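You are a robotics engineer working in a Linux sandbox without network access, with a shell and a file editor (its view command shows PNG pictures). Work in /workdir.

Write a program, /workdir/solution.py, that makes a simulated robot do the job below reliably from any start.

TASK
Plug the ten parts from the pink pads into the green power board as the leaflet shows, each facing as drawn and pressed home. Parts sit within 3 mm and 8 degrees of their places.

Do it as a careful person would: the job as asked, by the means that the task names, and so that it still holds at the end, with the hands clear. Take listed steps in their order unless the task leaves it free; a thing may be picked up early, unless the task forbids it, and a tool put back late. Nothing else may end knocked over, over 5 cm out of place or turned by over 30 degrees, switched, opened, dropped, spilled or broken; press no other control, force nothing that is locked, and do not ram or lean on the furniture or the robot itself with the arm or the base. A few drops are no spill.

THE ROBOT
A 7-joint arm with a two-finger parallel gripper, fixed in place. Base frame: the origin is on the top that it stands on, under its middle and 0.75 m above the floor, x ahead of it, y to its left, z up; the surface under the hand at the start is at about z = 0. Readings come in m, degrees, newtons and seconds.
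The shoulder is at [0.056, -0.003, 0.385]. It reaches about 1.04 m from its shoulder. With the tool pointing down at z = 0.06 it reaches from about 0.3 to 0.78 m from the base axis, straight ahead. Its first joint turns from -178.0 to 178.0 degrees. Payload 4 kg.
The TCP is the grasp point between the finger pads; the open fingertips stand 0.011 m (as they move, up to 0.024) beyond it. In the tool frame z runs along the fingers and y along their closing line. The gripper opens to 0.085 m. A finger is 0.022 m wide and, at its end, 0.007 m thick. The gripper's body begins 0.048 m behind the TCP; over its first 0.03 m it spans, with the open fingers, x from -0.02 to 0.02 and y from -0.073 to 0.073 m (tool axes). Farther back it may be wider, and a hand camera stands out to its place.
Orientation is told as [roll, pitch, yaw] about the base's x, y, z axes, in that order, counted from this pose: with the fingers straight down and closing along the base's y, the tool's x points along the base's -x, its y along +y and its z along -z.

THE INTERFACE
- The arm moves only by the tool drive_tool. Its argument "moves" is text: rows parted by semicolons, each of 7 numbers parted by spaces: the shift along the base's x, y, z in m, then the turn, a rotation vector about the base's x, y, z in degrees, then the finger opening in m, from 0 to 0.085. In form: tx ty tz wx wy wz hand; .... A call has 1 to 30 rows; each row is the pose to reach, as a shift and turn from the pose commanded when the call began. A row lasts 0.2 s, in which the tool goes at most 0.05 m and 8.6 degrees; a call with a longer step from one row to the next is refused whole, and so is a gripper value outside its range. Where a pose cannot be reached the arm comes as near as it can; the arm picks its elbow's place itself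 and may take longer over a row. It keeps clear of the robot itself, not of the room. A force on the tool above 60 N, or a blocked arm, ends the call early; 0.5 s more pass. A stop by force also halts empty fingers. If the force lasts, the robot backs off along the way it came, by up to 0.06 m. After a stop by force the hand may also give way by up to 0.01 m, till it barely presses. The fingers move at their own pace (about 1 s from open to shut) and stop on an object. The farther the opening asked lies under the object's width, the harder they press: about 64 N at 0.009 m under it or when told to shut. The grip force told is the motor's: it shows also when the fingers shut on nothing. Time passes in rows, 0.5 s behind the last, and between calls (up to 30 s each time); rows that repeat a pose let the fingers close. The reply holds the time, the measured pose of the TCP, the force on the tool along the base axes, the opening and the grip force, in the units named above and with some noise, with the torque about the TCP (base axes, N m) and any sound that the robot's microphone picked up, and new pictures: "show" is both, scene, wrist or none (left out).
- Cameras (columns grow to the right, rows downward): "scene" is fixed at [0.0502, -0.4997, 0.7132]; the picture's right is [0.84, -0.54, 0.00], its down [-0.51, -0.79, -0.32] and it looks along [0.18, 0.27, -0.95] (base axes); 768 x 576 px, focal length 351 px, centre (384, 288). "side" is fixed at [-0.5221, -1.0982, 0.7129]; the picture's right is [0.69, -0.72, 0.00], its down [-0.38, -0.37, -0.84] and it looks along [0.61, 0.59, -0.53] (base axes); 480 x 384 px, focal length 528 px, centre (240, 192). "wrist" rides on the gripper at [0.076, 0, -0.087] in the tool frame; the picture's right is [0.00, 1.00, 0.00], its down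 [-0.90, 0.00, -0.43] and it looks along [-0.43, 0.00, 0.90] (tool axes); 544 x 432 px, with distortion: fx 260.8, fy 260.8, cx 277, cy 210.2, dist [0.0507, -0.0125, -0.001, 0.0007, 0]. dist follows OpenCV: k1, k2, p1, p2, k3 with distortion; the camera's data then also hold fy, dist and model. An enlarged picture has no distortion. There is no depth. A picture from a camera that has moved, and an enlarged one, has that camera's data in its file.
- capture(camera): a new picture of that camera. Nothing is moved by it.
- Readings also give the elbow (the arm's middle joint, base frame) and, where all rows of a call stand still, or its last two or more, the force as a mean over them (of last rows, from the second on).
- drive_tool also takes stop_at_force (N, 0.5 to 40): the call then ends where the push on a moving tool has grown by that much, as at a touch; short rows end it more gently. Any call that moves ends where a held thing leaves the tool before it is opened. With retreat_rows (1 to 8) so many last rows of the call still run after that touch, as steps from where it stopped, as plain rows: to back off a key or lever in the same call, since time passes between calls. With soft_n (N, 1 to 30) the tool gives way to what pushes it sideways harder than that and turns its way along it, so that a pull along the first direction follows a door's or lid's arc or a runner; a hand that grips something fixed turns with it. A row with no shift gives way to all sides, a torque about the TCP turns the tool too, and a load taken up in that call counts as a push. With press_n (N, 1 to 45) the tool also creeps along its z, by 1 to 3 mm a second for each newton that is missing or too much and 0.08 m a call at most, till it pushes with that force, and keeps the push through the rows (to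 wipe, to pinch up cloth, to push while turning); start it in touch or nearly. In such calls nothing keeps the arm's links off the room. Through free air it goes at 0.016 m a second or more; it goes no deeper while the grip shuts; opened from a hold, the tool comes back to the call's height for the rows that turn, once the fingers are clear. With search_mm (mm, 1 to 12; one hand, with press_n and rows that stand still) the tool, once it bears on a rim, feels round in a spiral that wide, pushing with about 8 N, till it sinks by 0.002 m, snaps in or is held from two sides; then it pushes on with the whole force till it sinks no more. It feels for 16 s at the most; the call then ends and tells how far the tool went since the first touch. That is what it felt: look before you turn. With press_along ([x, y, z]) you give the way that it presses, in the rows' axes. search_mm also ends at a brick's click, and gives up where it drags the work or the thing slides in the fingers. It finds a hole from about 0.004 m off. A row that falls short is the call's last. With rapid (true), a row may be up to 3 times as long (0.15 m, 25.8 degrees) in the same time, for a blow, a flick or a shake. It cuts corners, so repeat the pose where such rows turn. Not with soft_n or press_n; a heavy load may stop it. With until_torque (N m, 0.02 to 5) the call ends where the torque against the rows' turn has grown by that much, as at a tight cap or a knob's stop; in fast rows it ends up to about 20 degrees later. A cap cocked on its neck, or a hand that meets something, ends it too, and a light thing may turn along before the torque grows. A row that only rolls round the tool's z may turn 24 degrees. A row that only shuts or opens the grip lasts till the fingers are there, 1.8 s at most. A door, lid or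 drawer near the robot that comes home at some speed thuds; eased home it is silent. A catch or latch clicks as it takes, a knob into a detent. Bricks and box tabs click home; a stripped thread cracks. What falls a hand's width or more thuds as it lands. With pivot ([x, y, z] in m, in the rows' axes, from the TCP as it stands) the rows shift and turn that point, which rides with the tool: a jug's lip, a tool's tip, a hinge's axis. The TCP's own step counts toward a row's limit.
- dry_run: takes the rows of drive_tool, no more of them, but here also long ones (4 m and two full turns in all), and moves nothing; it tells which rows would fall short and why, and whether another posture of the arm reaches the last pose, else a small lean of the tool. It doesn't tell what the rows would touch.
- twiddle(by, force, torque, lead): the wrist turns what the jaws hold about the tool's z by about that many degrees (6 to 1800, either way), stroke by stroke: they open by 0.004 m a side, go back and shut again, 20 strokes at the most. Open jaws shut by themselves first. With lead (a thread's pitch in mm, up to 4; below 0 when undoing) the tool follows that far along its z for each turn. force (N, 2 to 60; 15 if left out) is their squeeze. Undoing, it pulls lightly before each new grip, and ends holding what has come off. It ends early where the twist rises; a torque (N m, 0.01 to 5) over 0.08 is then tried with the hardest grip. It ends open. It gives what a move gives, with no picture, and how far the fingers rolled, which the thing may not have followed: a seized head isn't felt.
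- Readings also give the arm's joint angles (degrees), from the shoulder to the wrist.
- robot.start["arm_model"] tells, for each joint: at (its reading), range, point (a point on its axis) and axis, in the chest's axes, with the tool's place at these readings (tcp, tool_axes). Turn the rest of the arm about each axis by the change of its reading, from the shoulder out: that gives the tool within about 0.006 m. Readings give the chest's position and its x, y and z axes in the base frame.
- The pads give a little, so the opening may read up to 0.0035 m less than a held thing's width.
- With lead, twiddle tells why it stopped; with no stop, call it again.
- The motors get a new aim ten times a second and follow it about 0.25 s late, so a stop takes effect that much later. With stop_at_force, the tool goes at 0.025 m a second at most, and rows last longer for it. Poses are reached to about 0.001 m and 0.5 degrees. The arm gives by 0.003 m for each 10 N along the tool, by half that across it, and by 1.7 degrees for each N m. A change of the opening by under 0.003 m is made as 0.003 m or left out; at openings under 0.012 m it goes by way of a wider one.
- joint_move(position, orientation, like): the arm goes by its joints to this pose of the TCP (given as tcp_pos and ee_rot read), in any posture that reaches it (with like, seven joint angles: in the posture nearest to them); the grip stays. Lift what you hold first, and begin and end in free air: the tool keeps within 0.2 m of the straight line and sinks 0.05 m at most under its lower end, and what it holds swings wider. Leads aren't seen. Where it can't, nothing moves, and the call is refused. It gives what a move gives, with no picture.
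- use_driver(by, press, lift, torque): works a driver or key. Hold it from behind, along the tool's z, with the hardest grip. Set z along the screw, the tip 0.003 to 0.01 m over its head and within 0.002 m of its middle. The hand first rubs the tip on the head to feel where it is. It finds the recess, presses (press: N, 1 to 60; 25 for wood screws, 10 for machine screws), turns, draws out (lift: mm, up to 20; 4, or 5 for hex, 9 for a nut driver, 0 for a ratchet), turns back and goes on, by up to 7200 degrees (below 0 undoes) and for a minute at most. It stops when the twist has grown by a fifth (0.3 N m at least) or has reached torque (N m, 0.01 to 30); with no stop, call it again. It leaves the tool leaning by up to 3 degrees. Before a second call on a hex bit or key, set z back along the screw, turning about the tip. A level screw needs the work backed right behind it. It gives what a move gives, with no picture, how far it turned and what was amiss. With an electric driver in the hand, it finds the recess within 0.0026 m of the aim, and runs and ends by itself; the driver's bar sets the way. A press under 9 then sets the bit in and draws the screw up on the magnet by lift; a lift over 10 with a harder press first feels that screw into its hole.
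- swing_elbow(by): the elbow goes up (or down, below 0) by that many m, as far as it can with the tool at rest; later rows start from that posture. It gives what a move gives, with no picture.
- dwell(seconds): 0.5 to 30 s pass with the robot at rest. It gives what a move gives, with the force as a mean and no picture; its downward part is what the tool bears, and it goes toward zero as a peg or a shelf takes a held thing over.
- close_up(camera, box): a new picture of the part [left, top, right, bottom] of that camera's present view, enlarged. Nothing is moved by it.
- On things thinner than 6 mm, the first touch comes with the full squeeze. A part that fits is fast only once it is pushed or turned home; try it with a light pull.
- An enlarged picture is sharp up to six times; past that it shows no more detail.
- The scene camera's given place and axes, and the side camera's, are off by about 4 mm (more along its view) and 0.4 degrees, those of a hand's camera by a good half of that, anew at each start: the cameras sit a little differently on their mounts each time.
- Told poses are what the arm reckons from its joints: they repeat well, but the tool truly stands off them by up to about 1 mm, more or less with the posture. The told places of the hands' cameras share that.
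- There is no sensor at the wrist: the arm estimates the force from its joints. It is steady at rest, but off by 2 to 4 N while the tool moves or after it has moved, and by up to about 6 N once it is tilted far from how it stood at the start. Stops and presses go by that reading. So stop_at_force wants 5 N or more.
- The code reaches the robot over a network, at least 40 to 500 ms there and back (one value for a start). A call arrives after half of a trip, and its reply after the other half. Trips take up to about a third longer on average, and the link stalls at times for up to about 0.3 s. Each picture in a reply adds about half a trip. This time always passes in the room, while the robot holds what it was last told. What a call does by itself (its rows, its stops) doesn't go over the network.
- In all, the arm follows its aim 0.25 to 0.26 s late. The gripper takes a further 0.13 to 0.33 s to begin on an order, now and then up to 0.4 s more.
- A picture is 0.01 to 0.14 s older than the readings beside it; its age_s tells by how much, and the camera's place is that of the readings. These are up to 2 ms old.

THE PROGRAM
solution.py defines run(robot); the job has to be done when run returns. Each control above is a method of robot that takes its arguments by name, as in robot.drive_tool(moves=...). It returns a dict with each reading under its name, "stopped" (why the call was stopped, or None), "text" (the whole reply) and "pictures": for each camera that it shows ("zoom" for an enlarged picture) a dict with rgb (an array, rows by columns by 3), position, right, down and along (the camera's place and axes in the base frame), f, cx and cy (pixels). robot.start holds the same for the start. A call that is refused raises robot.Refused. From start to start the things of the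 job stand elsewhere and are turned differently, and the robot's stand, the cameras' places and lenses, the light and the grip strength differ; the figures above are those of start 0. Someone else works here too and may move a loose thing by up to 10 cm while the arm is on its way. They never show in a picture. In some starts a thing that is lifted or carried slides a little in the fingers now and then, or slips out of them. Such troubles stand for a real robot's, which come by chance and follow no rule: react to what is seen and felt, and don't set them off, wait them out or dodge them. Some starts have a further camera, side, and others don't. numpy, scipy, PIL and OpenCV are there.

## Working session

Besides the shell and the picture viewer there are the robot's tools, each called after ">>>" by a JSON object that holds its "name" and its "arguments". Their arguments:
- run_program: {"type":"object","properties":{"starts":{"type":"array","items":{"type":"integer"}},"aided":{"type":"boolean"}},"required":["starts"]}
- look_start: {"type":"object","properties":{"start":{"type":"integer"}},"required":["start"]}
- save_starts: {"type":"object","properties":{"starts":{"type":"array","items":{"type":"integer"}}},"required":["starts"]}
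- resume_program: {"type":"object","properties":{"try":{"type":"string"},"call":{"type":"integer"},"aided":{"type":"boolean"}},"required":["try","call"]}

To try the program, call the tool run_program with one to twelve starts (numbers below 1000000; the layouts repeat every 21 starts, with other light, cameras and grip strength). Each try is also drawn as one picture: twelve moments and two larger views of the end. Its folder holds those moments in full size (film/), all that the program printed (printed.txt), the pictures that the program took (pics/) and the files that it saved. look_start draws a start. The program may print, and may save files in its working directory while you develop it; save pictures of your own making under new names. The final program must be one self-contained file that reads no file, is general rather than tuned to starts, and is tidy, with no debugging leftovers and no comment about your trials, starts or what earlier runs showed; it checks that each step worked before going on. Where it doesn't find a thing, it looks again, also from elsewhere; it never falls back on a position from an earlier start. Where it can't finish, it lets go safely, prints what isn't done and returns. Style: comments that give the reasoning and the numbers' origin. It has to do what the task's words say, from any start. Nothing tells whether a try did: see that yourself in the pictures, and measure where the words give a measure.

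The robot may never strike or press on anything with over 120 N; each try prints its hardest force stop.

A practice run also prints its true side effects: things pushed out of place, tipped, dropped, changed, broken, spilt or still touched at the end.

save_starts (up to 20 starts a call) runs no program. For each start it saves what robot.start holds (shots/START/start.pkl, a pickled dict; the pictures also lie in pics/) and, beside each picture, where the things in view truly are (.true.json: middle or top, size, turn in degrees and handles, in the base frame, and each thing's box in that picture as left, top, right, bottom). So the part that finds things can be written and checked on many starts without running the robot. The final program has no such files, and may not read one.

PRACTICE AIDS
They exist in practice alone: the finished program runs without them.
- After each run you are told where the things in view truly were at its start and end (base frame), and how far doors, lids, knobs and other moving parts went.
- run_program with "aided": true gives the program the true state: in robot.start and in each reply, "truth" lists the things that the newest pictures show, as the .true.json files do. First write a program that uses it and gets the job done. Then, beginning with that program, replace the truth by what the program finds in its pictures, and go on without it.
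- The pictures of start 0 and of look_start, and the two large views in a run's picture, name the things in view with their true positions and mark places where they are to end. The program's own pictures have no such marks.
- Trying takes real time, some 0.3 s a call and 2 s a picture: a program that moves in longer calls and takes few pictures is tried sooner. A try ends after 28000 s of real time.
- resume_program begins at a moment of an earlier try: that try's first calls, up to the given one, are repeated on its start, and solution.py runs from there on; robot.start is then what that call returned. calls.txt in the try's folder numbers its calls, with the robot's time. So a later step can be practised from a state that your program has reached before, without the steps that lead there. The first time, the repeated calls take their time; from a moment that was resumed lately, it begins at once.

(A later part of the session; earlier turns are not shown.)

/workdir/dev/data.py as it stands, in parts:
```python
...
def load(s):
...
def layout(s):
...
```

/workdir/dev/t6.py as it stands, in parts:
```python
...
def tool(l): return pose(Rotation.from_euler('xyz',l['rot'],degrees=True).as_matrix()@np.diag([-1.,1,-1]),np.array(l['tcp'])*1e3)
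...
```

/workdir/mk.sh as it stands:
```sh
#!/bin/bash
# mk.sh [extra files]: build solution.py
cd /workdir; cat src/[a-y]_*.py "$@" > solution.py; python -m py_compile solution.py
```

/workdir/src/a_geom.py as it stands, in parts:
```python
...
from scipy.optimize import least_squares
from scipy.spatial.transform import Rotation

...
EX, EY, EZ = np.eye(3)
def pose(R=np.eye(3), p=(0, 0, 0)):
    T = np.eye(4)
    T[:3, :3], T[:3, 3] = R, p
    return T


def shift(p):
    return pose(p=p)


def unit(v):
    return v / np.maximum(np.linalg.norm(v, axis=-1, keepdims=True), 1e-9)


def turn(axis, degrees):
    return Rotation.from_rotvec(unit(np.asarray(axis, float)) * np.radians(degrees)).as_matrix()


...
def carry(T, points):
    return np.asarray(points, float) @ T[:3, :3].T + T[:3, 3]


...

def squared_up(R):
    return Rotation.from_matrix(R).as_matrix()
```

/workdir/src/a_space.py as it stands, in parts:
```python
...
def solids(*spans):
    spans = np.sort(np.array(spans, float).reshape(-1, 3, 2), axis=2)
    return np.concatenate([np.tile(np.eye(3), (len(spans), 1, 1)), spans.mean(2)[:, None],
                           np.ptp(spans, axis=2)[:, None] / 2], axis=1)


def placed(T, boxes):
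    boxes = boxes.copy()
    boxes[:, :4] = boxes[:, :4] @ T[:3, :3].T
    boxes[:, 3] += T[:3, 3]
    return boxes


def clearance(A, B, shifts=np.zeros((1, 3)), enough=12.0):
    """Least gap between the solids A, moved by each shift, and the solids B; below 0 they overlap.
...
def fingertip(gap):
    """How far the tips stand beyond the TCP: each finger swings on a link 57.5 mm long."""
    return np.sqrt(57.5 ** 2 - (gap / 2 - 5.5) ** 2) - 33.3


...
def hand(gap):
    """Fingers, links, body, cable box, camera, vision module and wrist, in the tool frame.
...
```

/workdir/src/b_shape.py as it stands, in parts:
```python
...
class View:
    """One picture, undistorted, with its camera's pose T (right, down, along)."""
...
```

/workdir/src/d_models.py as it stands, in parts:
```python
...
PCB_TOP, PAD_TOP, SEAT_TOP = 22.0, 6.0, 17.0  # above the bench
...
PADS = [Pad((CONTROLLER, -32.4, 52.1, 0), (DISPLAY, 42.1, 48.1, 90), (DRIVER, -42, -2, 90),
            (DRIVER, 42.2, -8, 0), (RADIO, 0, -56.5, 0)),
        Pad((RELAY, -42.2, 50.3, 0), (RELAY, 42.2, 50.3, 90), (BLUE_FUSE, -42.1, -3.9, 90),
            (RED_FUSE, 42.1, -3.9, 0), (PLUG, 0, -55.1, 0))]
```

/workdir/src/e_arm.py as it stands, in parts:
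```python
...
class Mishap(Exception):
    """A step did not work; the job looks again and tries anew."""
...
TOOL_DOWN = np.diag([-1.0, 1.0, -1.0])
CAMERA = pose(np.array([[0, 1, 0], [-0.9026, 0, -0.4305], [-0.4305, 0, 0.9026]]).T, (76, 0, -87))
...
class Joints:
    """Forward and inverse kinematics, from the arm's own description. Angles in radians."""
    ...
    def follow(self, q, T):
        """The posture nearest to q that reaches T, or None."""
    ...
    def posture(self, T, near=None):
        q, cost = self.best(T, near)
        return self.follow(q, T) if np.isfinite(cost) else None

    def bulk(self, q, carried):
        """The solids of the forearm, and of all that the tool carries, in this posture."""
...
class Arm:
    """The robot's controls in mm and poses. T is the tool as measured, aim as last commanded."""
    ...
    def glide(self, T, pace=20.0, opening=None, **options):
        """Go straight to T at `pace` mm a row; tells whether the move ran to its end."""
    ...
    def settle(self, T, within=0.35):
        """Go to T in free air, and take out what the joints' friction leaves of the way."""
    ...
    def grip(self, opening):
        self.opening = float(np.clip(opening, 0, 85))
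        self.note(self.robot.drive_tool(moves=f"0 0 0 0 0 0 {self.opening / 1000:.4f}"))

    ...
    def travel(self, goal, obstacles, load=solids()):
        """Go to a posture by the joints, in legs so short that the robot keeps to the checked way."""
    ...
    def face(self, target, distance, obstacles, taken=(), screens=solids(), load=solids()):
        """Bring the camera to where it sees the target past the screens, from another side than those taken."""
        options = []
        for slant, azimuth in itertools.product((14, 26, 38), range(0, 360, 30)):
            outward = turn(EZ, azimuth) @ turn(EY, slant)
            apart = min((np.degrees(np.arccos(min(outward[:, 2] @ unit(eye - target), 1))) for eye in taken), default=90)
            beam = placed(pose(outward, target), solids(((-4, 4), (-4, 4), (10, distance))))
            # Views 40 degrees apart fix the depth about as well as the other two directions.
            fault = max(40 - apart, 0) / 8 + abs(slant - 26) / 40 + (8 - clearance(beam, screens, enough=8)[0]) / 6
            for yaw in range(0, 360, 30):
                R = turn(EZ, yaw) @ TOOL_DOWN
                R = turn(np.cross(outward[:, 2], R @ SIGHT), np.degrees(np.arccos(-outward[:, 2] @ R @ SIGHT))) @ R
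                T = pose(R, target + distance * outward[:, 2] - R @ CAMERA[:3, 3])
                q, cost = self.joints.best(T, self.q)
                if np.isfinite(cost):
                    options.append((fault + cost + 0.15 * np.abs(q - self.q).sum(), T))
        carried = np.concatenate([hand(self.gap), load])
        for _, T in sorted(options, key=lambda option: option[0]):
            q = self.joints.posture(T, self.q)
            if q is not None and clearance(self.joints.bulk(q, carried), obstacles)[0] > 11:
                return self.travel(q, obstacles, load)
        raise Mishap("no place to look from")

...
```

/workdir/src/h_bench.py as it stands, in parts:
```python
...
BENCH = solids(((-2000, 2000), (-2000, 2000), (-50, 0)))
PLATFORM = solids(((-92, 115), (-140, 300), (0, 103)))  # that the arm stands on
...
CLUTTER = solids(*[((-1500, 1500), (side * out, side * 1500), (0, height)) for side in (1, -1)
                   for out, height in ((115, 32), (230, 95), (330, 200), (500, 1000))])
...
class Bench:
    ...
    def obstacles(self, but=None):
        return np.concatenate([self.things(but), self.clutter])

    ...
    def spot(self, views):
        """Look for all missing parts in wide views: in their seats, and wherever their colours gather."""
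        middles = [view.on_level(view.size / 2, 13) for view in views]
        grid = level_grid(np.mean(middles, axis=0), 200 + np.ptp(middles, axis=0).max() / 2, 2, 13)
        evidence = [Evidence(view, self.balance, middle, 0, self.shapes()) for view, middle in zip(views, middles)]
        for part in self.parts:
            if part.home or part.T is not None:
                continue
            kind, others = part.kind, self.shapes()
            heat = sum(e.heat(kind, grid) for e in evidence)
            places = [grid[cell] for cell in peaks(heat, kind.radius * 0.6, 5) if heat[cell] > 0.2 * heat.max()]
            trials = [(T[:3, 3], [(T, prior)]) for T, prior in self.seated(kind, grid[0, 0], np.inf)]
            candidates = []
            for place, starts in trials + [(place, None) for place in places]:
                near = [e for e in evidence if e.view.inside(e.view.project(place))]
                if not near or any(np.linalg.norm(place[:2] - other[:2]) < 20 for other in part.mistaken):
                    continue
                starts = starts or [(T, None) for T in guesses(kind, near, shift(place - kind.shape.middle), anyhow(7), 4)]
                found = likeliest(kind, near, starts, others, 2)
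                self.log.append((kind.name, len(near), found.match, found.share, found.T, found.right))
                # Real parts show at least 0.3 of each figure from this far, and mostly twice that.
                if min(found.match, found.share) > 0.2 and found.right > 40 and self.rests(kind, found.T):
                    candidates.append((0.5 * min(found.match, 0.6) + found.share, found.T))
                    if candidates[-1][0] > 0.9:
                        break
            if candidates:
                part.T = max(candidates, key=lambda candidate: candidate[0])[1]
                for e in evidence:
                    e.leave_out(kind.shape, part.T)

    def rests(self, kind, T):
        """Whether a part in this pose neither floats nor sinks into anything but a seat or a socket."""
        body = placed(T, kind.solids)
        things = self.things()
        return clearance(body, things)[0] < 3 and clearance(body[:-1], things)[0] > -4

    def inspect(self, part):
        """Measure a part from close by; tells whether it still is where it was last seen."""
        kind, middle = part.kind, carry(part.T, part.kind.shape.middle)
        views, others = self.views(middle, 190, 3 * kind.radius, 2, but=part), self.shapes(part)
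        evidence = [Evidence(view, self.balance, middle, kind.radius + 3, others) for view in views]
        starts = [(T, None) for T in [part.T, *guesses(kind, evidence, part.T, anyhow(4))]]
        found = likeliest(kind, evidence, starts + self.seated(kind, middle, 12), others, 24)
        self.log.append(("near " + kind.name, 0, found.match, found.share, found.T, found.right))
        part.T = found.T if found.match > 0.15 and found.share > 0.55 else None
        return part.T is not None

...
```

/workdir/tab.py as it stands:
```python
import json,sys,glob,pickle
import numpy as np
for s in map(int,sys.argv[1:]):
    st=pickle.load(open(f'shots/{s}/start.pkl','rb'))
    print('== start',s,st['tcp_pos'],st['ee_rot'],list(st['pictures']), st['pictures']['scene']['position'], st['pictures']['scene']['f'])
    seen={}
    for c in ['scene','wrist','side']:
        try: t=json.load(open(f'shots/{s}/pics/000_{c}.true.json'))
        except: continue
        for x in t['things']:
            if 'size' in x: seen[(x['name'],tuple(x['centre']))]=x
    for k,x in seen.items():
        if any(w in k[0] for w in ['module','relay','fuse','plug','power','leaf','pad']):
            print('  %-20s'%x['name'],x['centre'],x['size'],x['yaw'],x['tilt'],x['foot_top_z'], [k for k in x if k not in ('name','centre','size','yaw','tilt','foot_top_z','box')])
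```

View /workdir/pics/m1.png

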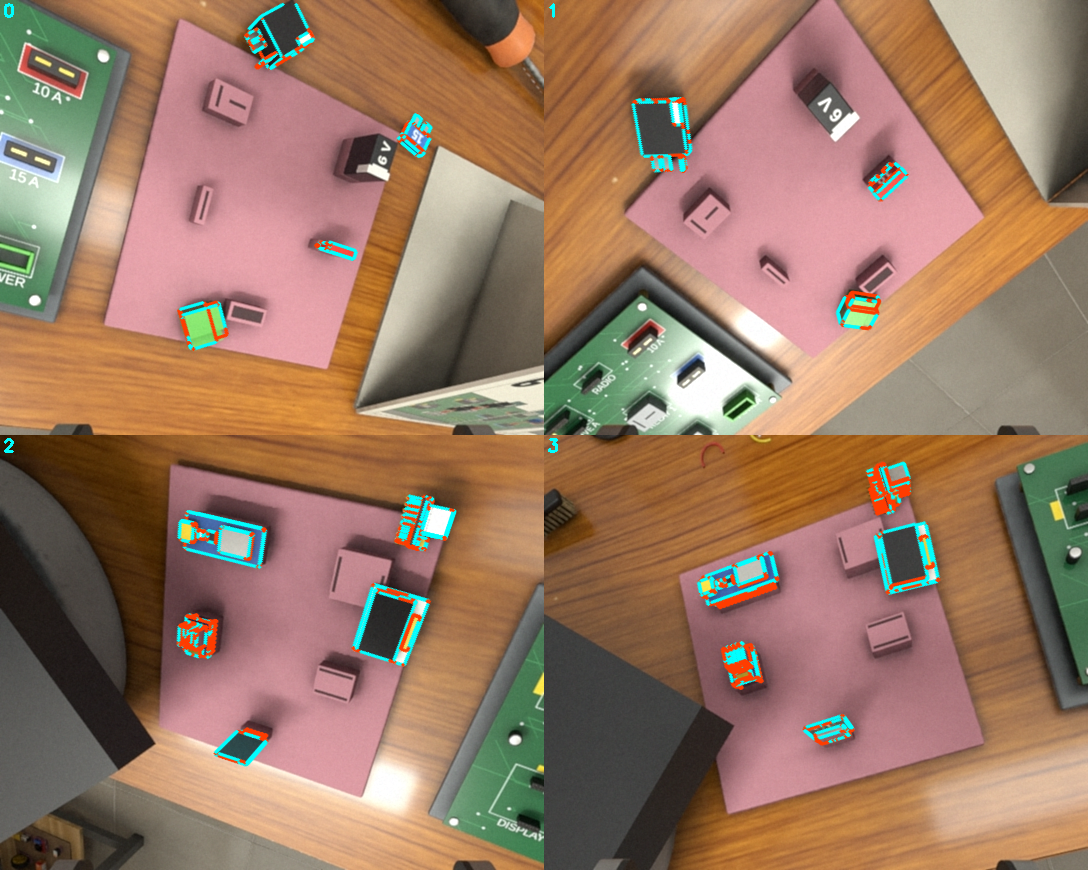

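```bash
cd /workdir && python - <<'E'
import re
s=open('src/h_bench.py').read()
s=s.replace("""                self.log.append((kind.name, len(near), found.match, found.share, found.T, found.right))
                # Real parts show at least 0.3 of each figure from this far, and mostly twice that.
                if min(found.match, found.share) > 0.2 and found.right > 40 and self.rests(kind, found.T):
""","""                # Real parts show about twice these figures from this far, and mostly more.
                if found.match > 0.1 and found.share > 0.2 and found.right > 40 and self.rests(kind, found.T):
""")
s=s.replace("""        self.log.append(("near " + kind.name, 0, found.match, found.share, found.T, found.right))
        part.T = found.T if found.match > 0.15 and found.share > 0.55 else None""","""        part.T = found.T if found.match > 0.1 and found.share > 0.55 else None""")
open('src/h_bench.py','w').write(s)
s=open('src/a_geom.py').read()
s=s.replace("from scipy.spatial.transform","from scipy.spatial import ConvexHull\nfrom scipy.spatial.transform")
s=s.replace('''def squared_up(R):''','''def slant(v):
    """Degrees between a direction and straight up."""
    return np.degrees(np.arccos(np.clip(unit(v)[2], -1, 1)))


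def squared_up(R):''')
open('src/a_geom.py','w').write(s)
s=open('src/e_arm.py').read()
s=s.replace("for slant, azimuth in","for lean, azimuth in").replace("turn(EY, slant)","turn(EY, lean)").replace("abs(slant - 26)","abs(lean - 26)")
open('src/e_arm.py','w').write(s)
E
cat > src/i_plan.py <<'E'
# ----------------------------------------------------------------------------
# Choosing a grasp that suits both the place where a part is and the place where it goes
# ----------------------------------------------------------------------------

HOVER = 35.0  # the tool stops this far over a grasp, and looks, before it goes down
MARGIN = 0.7  # the least gap beside the fingers: about what the tool misses its place by
STEEPEST = 63.0  # degrees that the tool may lean before the gripper's body meets the bench


class Grasp:
    """The tool's pose G in the part's axes; bite is how deep the gripped faces lie inside the pads' outline."""

    def __init__(self, G, width, bite):
        self.G, self.width, self.bite, self.opening = G, width, bite, width + 8
        # The full squeeze, 9 mm under the width, would press a part out of a shallow grip.
        self.closing = max(width - np.clip(1.5 * bite, 4, 9), 0)
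        self.solids = np.concatenate([hand(width)[:6], hand(self.opening)])


def way_out(tool):
    """The steepest way up that keeps the open fingers on both sides of the part."""
    return unit(EZ - tool[:3, 1] * tool[2, 1])


def finger_places(kind, axis, block, R):
    """For a turn R of the tool about a block: the places for the TCP, with their bites and costs."""
    middle, half, width = block.mean(1), np.ptp(block, axis=1) / 2, np.ptp(block[axis])
    face = np.array(list(itertools.product(*[np.linspace(-h, h, 9) if k != axis else [0] for k, h in enumerate(half)])))
    x, _, z = (face @ R).T
    aside, depth = (grid.reshape(-1, 1) for grid in np.meshgrid(np.arange(-12, 13, 2), np.arange(z.min() + 2, z.max() + 6, 0.4)))
    # A pad is 22 mm wide, and the corners at its tip are rounded by 4 mm.
    out = np.stack([np.abs(x - aside) - 7, z - depth + 4])
    inside = 4 - np.linalg.norm(np.maximum(out, 0), axis=0) - np.minimum(out.max(0), 0)
    bite, touched = inside.max(1), np.clip(inside, 0, 1)
    # A push that passes beside the touched patch turns the part in the fingers.
    beside = (middle + touched @ face / (touched.sum(1, keepdims=True) + 1e-9))[:, :2] * (np.arange(2) != axis)
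    cost = 6 / np.clip(bite, 0.1, 6) + (beside ** 2).sum(1) / 16 + 0.6 * (1 - touched.mean(1)) + 0.02 * np.abs(aside[:, 0])
    places = middle + aside * R[:, 0] + (depth - fingertip(width)) * R[:, 2]
    free = clearance(placed(pose(R), hand(width + 2.4)), kind.solids, places) > MARGIN
    return [values[(bite >= 2) & free] for values in (places, bite, cost)]


def hover_posture(bench, tool, near=None):
    """A posture over the tool's pose from which the arm can go straight down to it, or None."""
    joints = bench.arm.joints
    q = joints.posture(tool, near)
    if q is None or clearance(joints.bulk(q, solids()), bench.obstacles())[0] < 10:
        return None
    return joints.follow(q, shift(HOVER * way_out(tool)) @ tool)


def choose_grasp(bench, part, start, goals):
    """The best (cost, grasp, goal) for taking a part from the pose start to one of the goals, or None."""
    kind, things, families = part.kind, bench.things(part), []
    for (axis, block, cost), side, pitch, goal in itertools.product(kind.holds, (1, -1), range(0, 360, 5), goals):
        y = side * np.eye(3)[axis]
        z = turn(y, pitch) @ (EY if axis == 2 else EZ)
        R = np.array([np.cross(y, z), y, z]).T
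        tools = [T @ pose(R, block.mean(1) - 20 * z) for T in (start, goal)]
        leans = np.array([slant(-tool[:3, 2]) for tool in tools])
        if leans.max() < STEEPEST:
            # The pins and the socket are seen best from about 30 degrees aside.
            glance = slant(tools[1][:3, :3] @ (CAMERA[:3, 3] - 24 * EZ))
            cost += (leans ** 2).sum() / 45 ** 2 + ((glance - 30) / 45) ** 2
            families.append((cost + 0.5 * sum(bench.arm.joints.best(tool)[1] for tool in tools), axis, block, R, goal))
    best = None
    for base, axis, block, R, goal in sorted(families, key=lambda family: family[0]):
        if base + 1 > (1e3 if best is None else best[0]):
            break
        width = np.ptp(block[axis])
        places, bites, costs = finger_places(kind, axis, block, R)
        sweep = Grasp(None, width, 0).solids
        for T in (start, goal):
            if len(places):
                there, shifts = placed(T @ pose(R), sweep), places @ T[:3, :3].T
                gaps = np.minimum(clearance(there, things, shifts, 3), clearance(there[12:], bench.clutter, shifts, 3))
                costs = costs + 0.12 * (3 - gaps) ** 2
                places, bites, costs = (values[gaps > MARGIN] for values in (places, bites, costs))
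        if len(places) and (best is None or base + costs.min() < best[0]):
            grasp = Grasp(pose(R, places[costs.argmin()]), width, bites[costs.argmin()])
            if all(clearance(placed(tool, sweep), things, np.outer(range(3, 36, 4), way_out(tool))).min() > MARGIN
                   and hover_posture(bench, tool) is not None for tool in (start @ grasp.G, goal @ grasp.G)):
                best = base + costs.min(), grasp, goal
    return best


@functools.cache
def resting_poses(kind):
    """The ways in which a part lies steadily on a level top at the origin, the most upright first."""
    corners, found = kind.shape.corners, []
    for plane in np.unique(ConvexHull(corners).equations.round(5), axis=0):
        down = plane[:3]
        R = turn(np.cross(down, -EZ) + 1e-6 * EX, slant(-down))
        T = pose(R, -(R @ kind.body) * [1, 1, 0] - plane[3] * EZ)
        points = carry(T, corners)
        footing = ConvexHull(points[points[:, 2] < 0.05, :2], qhull_options="QJ")
        if -footing.equations[:, 2].max() > 0.25 * carry(T, kind.body)[2]:  # it takes a tilt of 14 degrees to tip it
            found.append(T)
    return sorted(found, key=lambda T: -T[2, 2])


def free_places(bench, part, rest):
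    """Poses, on the pads between their seats, in which a part can be put down."""
    things = bench.things(part)
    for (x, y), (_, pad) in itertools.product(((0, 20), (-46, -52), (46, -52), (0, 50), (0, -12)), bench.pads):
        poses = [pad @ pose(turn(EZ, yaw), (x, y, PAD_TOP)) @ rest for yaw in range(0, 360, 45)]
        yield from (T for T in poses if clearance(placed(shift(4 * EZ) @ T, part.kind.solids), things)[0] > 3.5)


def plan(bench, part):
    """A grasp for the part and where to take it: to its socket, else to where it is better to grasp."""
    def plugging(T):
        return choose_grasp(bench, part, T, [bench.board @ part.socket.home @ S for S in part.kind.turns])

    direct = plugging(part.T)
    if direct is not None:
        return *direct[1:], True
    fallback = None
    for rest in resting_poses(part.kind):
        for place in itertools.islice(free_places(bench, part, rest), 32):
            first = choose_grasp(bench, part, part.T, [place])
            if first is not None:
                fallback = fallback or first
                if plugging(place) is not None:
                    return *first[1:], False
    if fallback is None:
        raise Mishap(f"the fingers find no room at the {part.name}")
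    return *fallback[1:], False


E
cat > dev/p1.py <<'E'
exec(open('/workdir/dev/data.py').read())
class A: pass
def fake(s):
    st=pickle.load(open(f'/workdir/shots/{s}/start.pkl','rb')); a=A(); a.joints=Joints(st); return a
def bench_from(d):
    s=int(d.split('start')[1])
    D=pickle.load(open(d+'/log.pkl','rb')); b=Bench(fake(s%21)); b.board=D['board']; b.pads=[(PADS[i],T) for i,T in D['pads']]; b.stand=D['stand']; b.row=D['row']; b.balance=D['bal']; b.clutter=placed(b.row,CLUTTER)
    return b,[View(p) for p,_,_ in D['V']],D
def tell(b,p,g,goal,direct):
    a,c=p.T@g.G,goal@g.G
    return '%-22s tilt%3.0f %s w%.1f bite%.1f ax%d lean %2.0f/%2.0f cam%s tip %s'%(p.name,slant(p.T[:3,2]),'dir' if direct else 'TWO',g.width,g.bite,np.abs(g.G[:3,1]).argmax(),slant(-a[:3,2]),slant(-c[:3,2]),'up' if c[2,0]>0 else 'dn',carry(g.G,fingertip(g.width)*EZ).round(1))
if __name__=='__main__':
  for d in sys.argv[1:]:
    b,V,D=bench_from(d); b.spot(V[9:13]); print(d)
    for p in b.parts:
        t=time.time()
        try: print(tell(b,p,*plan(b,p)),'%.1fs'%(time.time()-t))
        except Mishap as e: print(e,time.time()-t)
        p.home=True
E
python dev/p1.py runs/014_*
```

```text
runs/014_start18
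controller (MCU)       tilt  1 dir w18.0 bite2.2 ax1 lean 15/15 camup tip [-5.8  0.   3.8] 0.3s
display (DISPLAY)      tilt  2 dir w34.0 bite6.0 ax0 lean  6/ 5 camup tip [ 0.   0.4 -1.4] 0.1s
driver (DRIVE A)       tilt  3 dir w11.4 bite9.2 ax1 lean  8/ 5 camup tip [-4.3  0.   5.9] 0.2s
driver (DRIVE B)       tilt  2 dir w11.0 bite6.4 ax0 lean 15/15 camup tip [ 2.  -0.1  9.8] 0.2s
radio (RADIO)          tilt  1 dir w4.6 bite10.7 ax1 lean 10/10 camup tip [-1.6 -0.7  4.9] 0.1s
relay (RELAY 1)        tilt  0 dir w21.7 bite10.6 ax0 lean  5/ 5 camdn tip [ 0.  -0.7  3.8] 0.2s
relay (RELAY 2)        tilt 99 dir w21.7 bite5.2 ax0 lean 39/60 camdn tip [ 0.  -0.9 20.7] 0.2s
the fingers find no room at the blue fuse (15 A) 10.438917398452759
red fuse (10 A)        tilt  2 dir w5.2 bite9.6 ax1 lean  2/ 0 camdn tip [0.  0.  2.9] 0.3s
terminal plug (POWER)  tilt 91 dir w21.0 bite6.0 ax0 lean 46/45 camup tip [0.  2.7 7.8] 0.1s
runs/014_start6
controller (MCU)       tilt  1 dir w18.0 bite2.2 ax1 lean 16/15 camup tip [-5.8  0.   3.8] 0.3s
display (DISPLAY)      tilt  5 dir w34.0 bite4.8 ax0 lean 11/15 camup tip [ 0.  -0.7  0.7] 0.1s
driver (DRIVE A)       tilt  8 dir w11.4 bite9.2 ax1 lean  8/ 5 camdn tip [-4.3  0.   5.9] 0.2s
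driver (DRIVE B)       tilt  1 dir w11.0 bite6.4 ax0 lean 16/15 camup tip [ 2.  -0.1  9.8] 0.2s
radio (RADIO)          tilt  1 dir w4.6 bite10.8 ax1 lean  6/ 5 camdn tip [-0.8 -0.7  4.7] 0.1s
relay (RELAY 1)        tilt 90 TWO w32.0 bite2.0 ax2 lean 50/40 camdn tip [1.  6.1 8. ] 0.6s
relay (RELAY 2)        tilt  0 dir w21.7 bite10.6 ax0 lean  5/ 5 camdn tip [ 0.  -0.7  4.2] 0.2s
the fingers find no room at the blue fuse (15 A) 10.580589294433594
red fuse (10 A)        tilt  2 dir w5.2 bite9.6 ax1 lean  2/ 0 camdn tip [-0.   0.   2.9] 0.4s
terminal plug (POWER)  tilt 92 dir w21.0 bite5.9 ax0 lean 57/35 camdn tip [0.  5.5 1.9] 0.2s
runs/014_start7
controller (MCU)       tilt  1 dir w45.7 bite6.4 ax0 lean 30/30 camup tip [-0.8 -1.9  0.1] 0.2s
display (DISPLAY)      tilt  7 dir w34.0 bite5.2 ax0 lean 21/15 camup tip [ 0.  -0.8  0.3] 0.2s
driver (DRIVE A)       tilt 93 dir w11.0 bite4.4 ax0 lean 44/50 camup tip [ 2.   3.9 10.2] 0.4s
driver (DRIVE B)       tilt  0 dir w11.0 bite6.0 ax0 lean 30/30 camup tip [ 2.  -0.8 10.8] 0.3s
radio (RADIO)          tilt  2 dir w4.6 bite10.9 ax1 lean 16/15 camup tip [-2.2 -0.7  5.6] 0.1s
relay (RELAY 1)        tilt 98 TWO w21.7 bite9.0 ax0 lean  8/ 5 camup tip [ 0.  -3.8 12.3] 3.1s
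relay (RELAY 2)        tilt  1 dir w21.7 bite10.6 ax0 lean  6/ 5 camdn tip [ 0.  -0.7  3.8] 0.2s
the fingers find no room at the blue fuse (15 A) 8.441904544830322
red fuse (10 A)        tilt  0 dir w5.2 bite9.6 ax1 lean  0/ 0 camdn tip [0.  0.  2.9] 0.3s
terminal plug (POWER)  tilt100 dir w21.0 bite2.8 ax0 lean 50/50 camdn tip [ 0.   3.7 11.1] 0.1s
```

```bash
cd /workdir && python tab.py 0 | head -3; python - <<'E'
exec(open('/workdir/dev/data.py').read())
for x in layout(0): print(x['name'],x['centre'],x['size'],x.get('yaw'))
E
cat > dev/ex7.py <<'E'
def run(robot):
    arm=Arm(robot); arm.grip(12)
    P=np.array([48.,-640,6])
    stand=solids(((-100,400),(-1000,-740),(0,270)))
    obst=np.concatenate([BENCH,PLATFORM,stand,solids(((-100,200),(-700,-100),(0,35)),((200,900),(-900,0),(0,150)))])
    for tilt in (0,45,25,-35,0):
        R=turn(EZ,90)@turn(EY,-tilt)@TOOL_DOWN if tilt>=0 else turn(EZ,-90)@turn(EY,-tilt)@TOOL_DOWN
        if R[1,2]>0.01: R=turn(EZ,180)@R
        tip=fingertip(arm.gap); low=11*np.sin(np.radians(abs(tilt)))
        T=pose(R,P+low*EZ-tip*R[:,2])
        q=arm.joints.posture(shift(45*EZ)@T,arm.q)
        arm.travel(q,obst); arm.settle(shift(5*EZ)@T); f0=arm.force.copy()
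        arm.glide(shift(-9*EZ)@arm.aim,1,stop_at_force=6); out=[]
        for k in range(3):
            out.append('%.2f@%.1f'%(arm.T[2,3]-T[2,3],arm.force[2]-f0[2]))
            arm.glide(shift(-1.5*EZ)@arm.aim,1)
        print(tilt,R[:,2].round(2),R[2,0].round(2),arm.gap,*out)
        arm.glide(shift(50*EZ)@arm.aim)
E
./mk.sh dev/ex7.py
```

```text
== start 0 [0.3157, -0.3839, 0.3161] [0.0, 0.0, 0.0] ['scene', 'wrist', 'side'] [ 0.0502 -0.4997  0.7132] 351.3
  power board          [0.026, -0.425, 0.016] [0.216, 0.138, 0.031] -94.0 0 [0.0, 0.031] []
  controller module    [0.083, -0.174, 0.018] [0.046, 0.018, 0.014] -93.0 0 [0.011, 0.025] []
power board [0.026, -0.425, 0.016] [0.216, 0.138, 0.031] -94.0
controller module [0.083, -0.174, 0.018] [0.046, 0.018, 0.014] -93.0
display module [0.075, -0.248, 0.018] [0.034, 0.028, 0.014] -3.0
driver module [0.029, -0.162, 0.022] [0.02, 0.016, 0.021] -3.0
driver module [0.019, -0.245, 0.022] [0.02, 0.016, 0.021] -93.0
radio module [-0.028, -0.201, 0.03] [0.02, 0.005, 0.038] -93.0
relay [0.04, -0.597, 0.025] [0.022, 0.015, 0.032] -4.0
relay [0.091, -0.685, 0.025] [0.022, 0.015, 0.032] -4.0
red blade fuse [0.037, -0.681, 0.02] [0.019, 0.005, 0.019] -94.0
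blue blade fuse [0.125, -0.659, 0.008] [0.019, 0.005, 0.019] 47.0
terminal plug [0.027, -0.63, 0.013] [0.021, 0.013, 0.022] -9.0
soldering iron [0.404, -0.31, 0.036] [0.177, 0.018, 0.018] 0.0
brass tip cleaner [0.33, -0.39, 0.015] [0.062, 0.062, 0.03] -90.0
pliers [0.208, -0.583, 0.008] [0.173, 0.04, 0.016] -73.0
lamp circuit board [0.225, -0.42, 0.011] [0.09, 0.06, 0.022] -99.0
pin header offcut [0.273, -0.481, 0.001] [0.01, 0.011, 0.002] -60.0
pin header offcut [0.29, -0.464, 0.001] [0.01, 0.011, 0.002] 10.0
pin header offcut [0.176, -0.361, 0.001] [0.01, 0.011, 0.002] -110.0
```

>>> {"name": "run_program", "arguments": {"starts": [0]}}

```text
start 0: the program crashed; ended at 11 s after 4 calls; force stops 0; side effects: pb block is still touched; picture: runs/015_start0/film.png
truly, at the start (base frame, m): power board middle [0.026, -0.425, 0.016], turned -94.0 degrees; controller module middle [0.083, -0.174, 0.018], turned -93.0 degrees; display module middle [0.075, -0.248, 0.018], turned -3.0 degrees; driver module middle [0.029, -0.162, 0.022], turned -3.0 degrees; driver module middle [0.019, -0.245, 0.022], turned -93.0 degrees; radio module middle [-0.028, -0.201, 0.03], turned -93.0 degrees; relay middle [0.04, -0.597, 0.025], turned -4.0 degrees; relay middle [0.091, -0.685, 0.025], turned -4.0 degrees; red blade fuse middle [0.037, -0.681, 0.02], turned -94.0 degrees; blue blade fuse middle [0.125, -0.659, 0.008], turned 47.0 degrees; terminal plug middle [0.027, -0.63, 0.013], turned -9.0 degrees; fume extractor switch middle [0.52, -0.495, 0.149], turned to -10.0 degrees (shut -10.0, open 10.0); brass wool middle [0.33, -0.39, 0.022], slid to -0.0 (shut 0.0, open 0.012); soldering iron middle [0.404, -0.31, 0.036], turned 0.0 degrees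; brass tip cleaner middle [0.33, -0.39, 0.015], turned -90.0 degrees; extractor rotor middle [0.513, -0.45, 0.074], turned to 0.0 degrees (shut 0.0, open 360.0)
truly, at the end (base frame, m): power board middle [0.026, -0.425, 0.016], turned -94.0 degrees; controller module middle [0.083, -0.174, 0.018], turned -93.0 degrees; display module middle [0.075, -0.248, 0.018], turned -3.0 degrees; driver module middle [0.029, -0.162, 0.022], turned -3.0 degrees; driver module middle [0.019, -0.245, 0.022], turned -93.0 degrees; radio module middle [-0.028, -0.201, 0.03], turned -93.0 degrees; relay middle [0.04, -0.598, 0.025], turned -4.0 degrees; relay middle [0.091, -0.685, 0.025], turned -4.0 degrees; red blade fuse middle [0.037, -0.681, 0.02], turned -94.0 degrees; blue blade fuse middle [0.125, -0.659, 0.008], turned 47.0 degrees; terminal plug middle [0.027, -0.63, 0.012], turned -9.0 degrees; relay pad middle [0.044, -0.64, 0.009], turned -94.0 degrees; pliers middle [0.208, -0.583, 0.008], turned -73.0 degrees; cross screwdriver middle [0.205, -0.79, 0.015], turned -101.0 degrees; pin header offcut middle [0.273, -0.481, 0.001], turned -60.0 degrees; lamp circuit board middle [0.225, -0.42, 0.011], turned -99.0 degrees
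truly, parts that move: fume extractor switch turns from -10 (shut) to 10 (open) degrees: -10 at the start, -10 to -10 on the way, -10 at the end; brass wool slides from 0 (shut) to 12 (open) mm: -0 at the start, -0 to -0 on the way, -0 at the end; extractor rotor turns from 0 (shut) to 360 (open) degrees: 0 at the start, 0 to 0 on the way, 0 at the end
Traceback (most recent call last):
  File "solution.py", line 1394, in run
    arm.travel(q,obst); arm.settle(shift(5*EZ)@T); f0=arm.force.copy()
                        ~~~~~~~~~~^^^^^^^^^^^^^^^
  File "solution.py", line 686, in settle
    raise Mishap("the tool fell short of its place")
<run_path>.Mishap: the tool fell short of its place
```

```bash
cd /workdir && sed -i 's/P=np.array(\[48.,-640,6\])/P=np.array([140.,-520,0])/; s/((-100,200),(-700,-100),(0,35))/((-100,105),(-700,-100),(0,35))/' dev/ex7.py && ./mk.sh dev/ex7.py
```

```text
(no output)
```

>>> {"name": "run_program", "arguments": {"starts": [0]}}

```text
start 0: the program ran to its end; ended at 97 s after 52 calls; force stops 0; side effects: none; picture: runs/016_start0/film.png
truly, at the start (base frame, m): power board middle [0.026, -0.425, 0.016], turned -94.0 degrees; controller module middle [0.083, -0.174, 0.018], turned -93.0 degrees; display module middle [0.075, -0.248, 0.018], turned -3.0 degrees; driver module middle [0.029, -0.162, 0.022], turned -3.0 degrees; driver module middle [0.019, -0.245, 0.022], turned -93.0 degrees; radio module middle [-0.028, -0.201, 0.03], turned -93.0 degrees; relay middle [0.04, -0.597, 0.025], turned -4.0 degrees; relay middle [0.091, -0.685, 0.025], turned -4.0 degrees; red blade fuse middle [0.037, -0.681, 0.02], turned -94.0 degrees; blue blade fuse middle [0.125, -0.659, 0.008], turned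 47.0 degrees; terminal plug middle [0.027, -0.63, 0.013], turned -9.0 degrees; fume extractor switch middle [0.52, -0.495, 0.149], turned to -10.0 degrees (shut -10.0, open 10.0); brass wool middle [0.33, -0.39, 0.022], slid to -0.0 (shut 0.0, open 0.012); soldering iron middle [0.404, -0.31, 0.036], turned 0.0 degrees; brass tip cleaner middle [0.33, -0.39, 0.015], turned -90.0 degrees; extractor rotor middle [0.513, -0.45, 0.074], turned to 0.0 degrees (shut 0.0, open 360.0)
truly, at the end (base frame, m): power board middle [0.027, -0.425, 0.016], turned -93.0 degrees; controller module middle [0.083, -0.174, 0.018], turned -93.0 degrees; display module middle [0.075, -0.248, 0.018], turned -3.0 degrees; driver module middle [0.029, -0.162, 0.022], turned -3.0 degrees; driver module middle [0.019, -0.245, 0.022], turned -93.0 degrees; radio module middle [-0.028, -0.201, 0.03], turned -93.0 degrees; relay middle [0.04, -0.597, 0.025], turned -4.0 degrees; relay middle [0.091, -0.685, 0.025], turned -4.0 degrees; red blade fuse middle [0.037, -0.681, 0.02], turned -94.0 degrees; blue blade fuse middle [0.125, -0.659, 0.008], turned 47.0 degrees; terminal plug middle [0.027, -0.63, 0.013], turned -9.0 degrees; pliers middle [0.208, -0.583, 0.008], turned -73.0 degrees; lamp circuit board middle [0.225, -0.42, 0.011], turned -99.0 degrees; pin header offcut middle [0.273, -0.481, 0.001], turned -60.0 degrees; relay pad middle [0.044, -0.64, 0.009], turned -94.0 degrees; pin header offcut middle [0.29, -0.464, 0.001], turned 10.0 degrees
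truly, parts that move: fume extractor switch turns from -10 (shut) to 10 (open) degrees: -10 at the start, -10 to -10 on the way, -10 at the end; brass wool slides from 0 (shut) to 12 (open) mm: -0 at the start, -0 to -0 on the way, -0 at the end; extractor rotor turns from 0 (shut) to 360 (open) degrees: 0 at the start, 0 to 0 on the way, 0 at the end
0 [ 0.  0. -1.] 0.0 12.3 -0.10@2.6 -0.10@4.6 -0.10@8.6
45 [-0.   -0.71 -0.71] -0.71 12.3 0.01@-1.0 -0.09@0.9 -0.09@5.2
25 [-0.   -0.42 -0.91] -0.42 12.3 0.02@1.8 0.02@3.6 0.02@7.9
-35 [ 0.   -0.57 -0.82] 0.57 12.3 0.17@-0.6 0.07@1.8 0.07@6.0
0 [ 0.  0. -1.] 0.0 12.3 0.00@3.1 0.00@5.2 0.00@9.1
```

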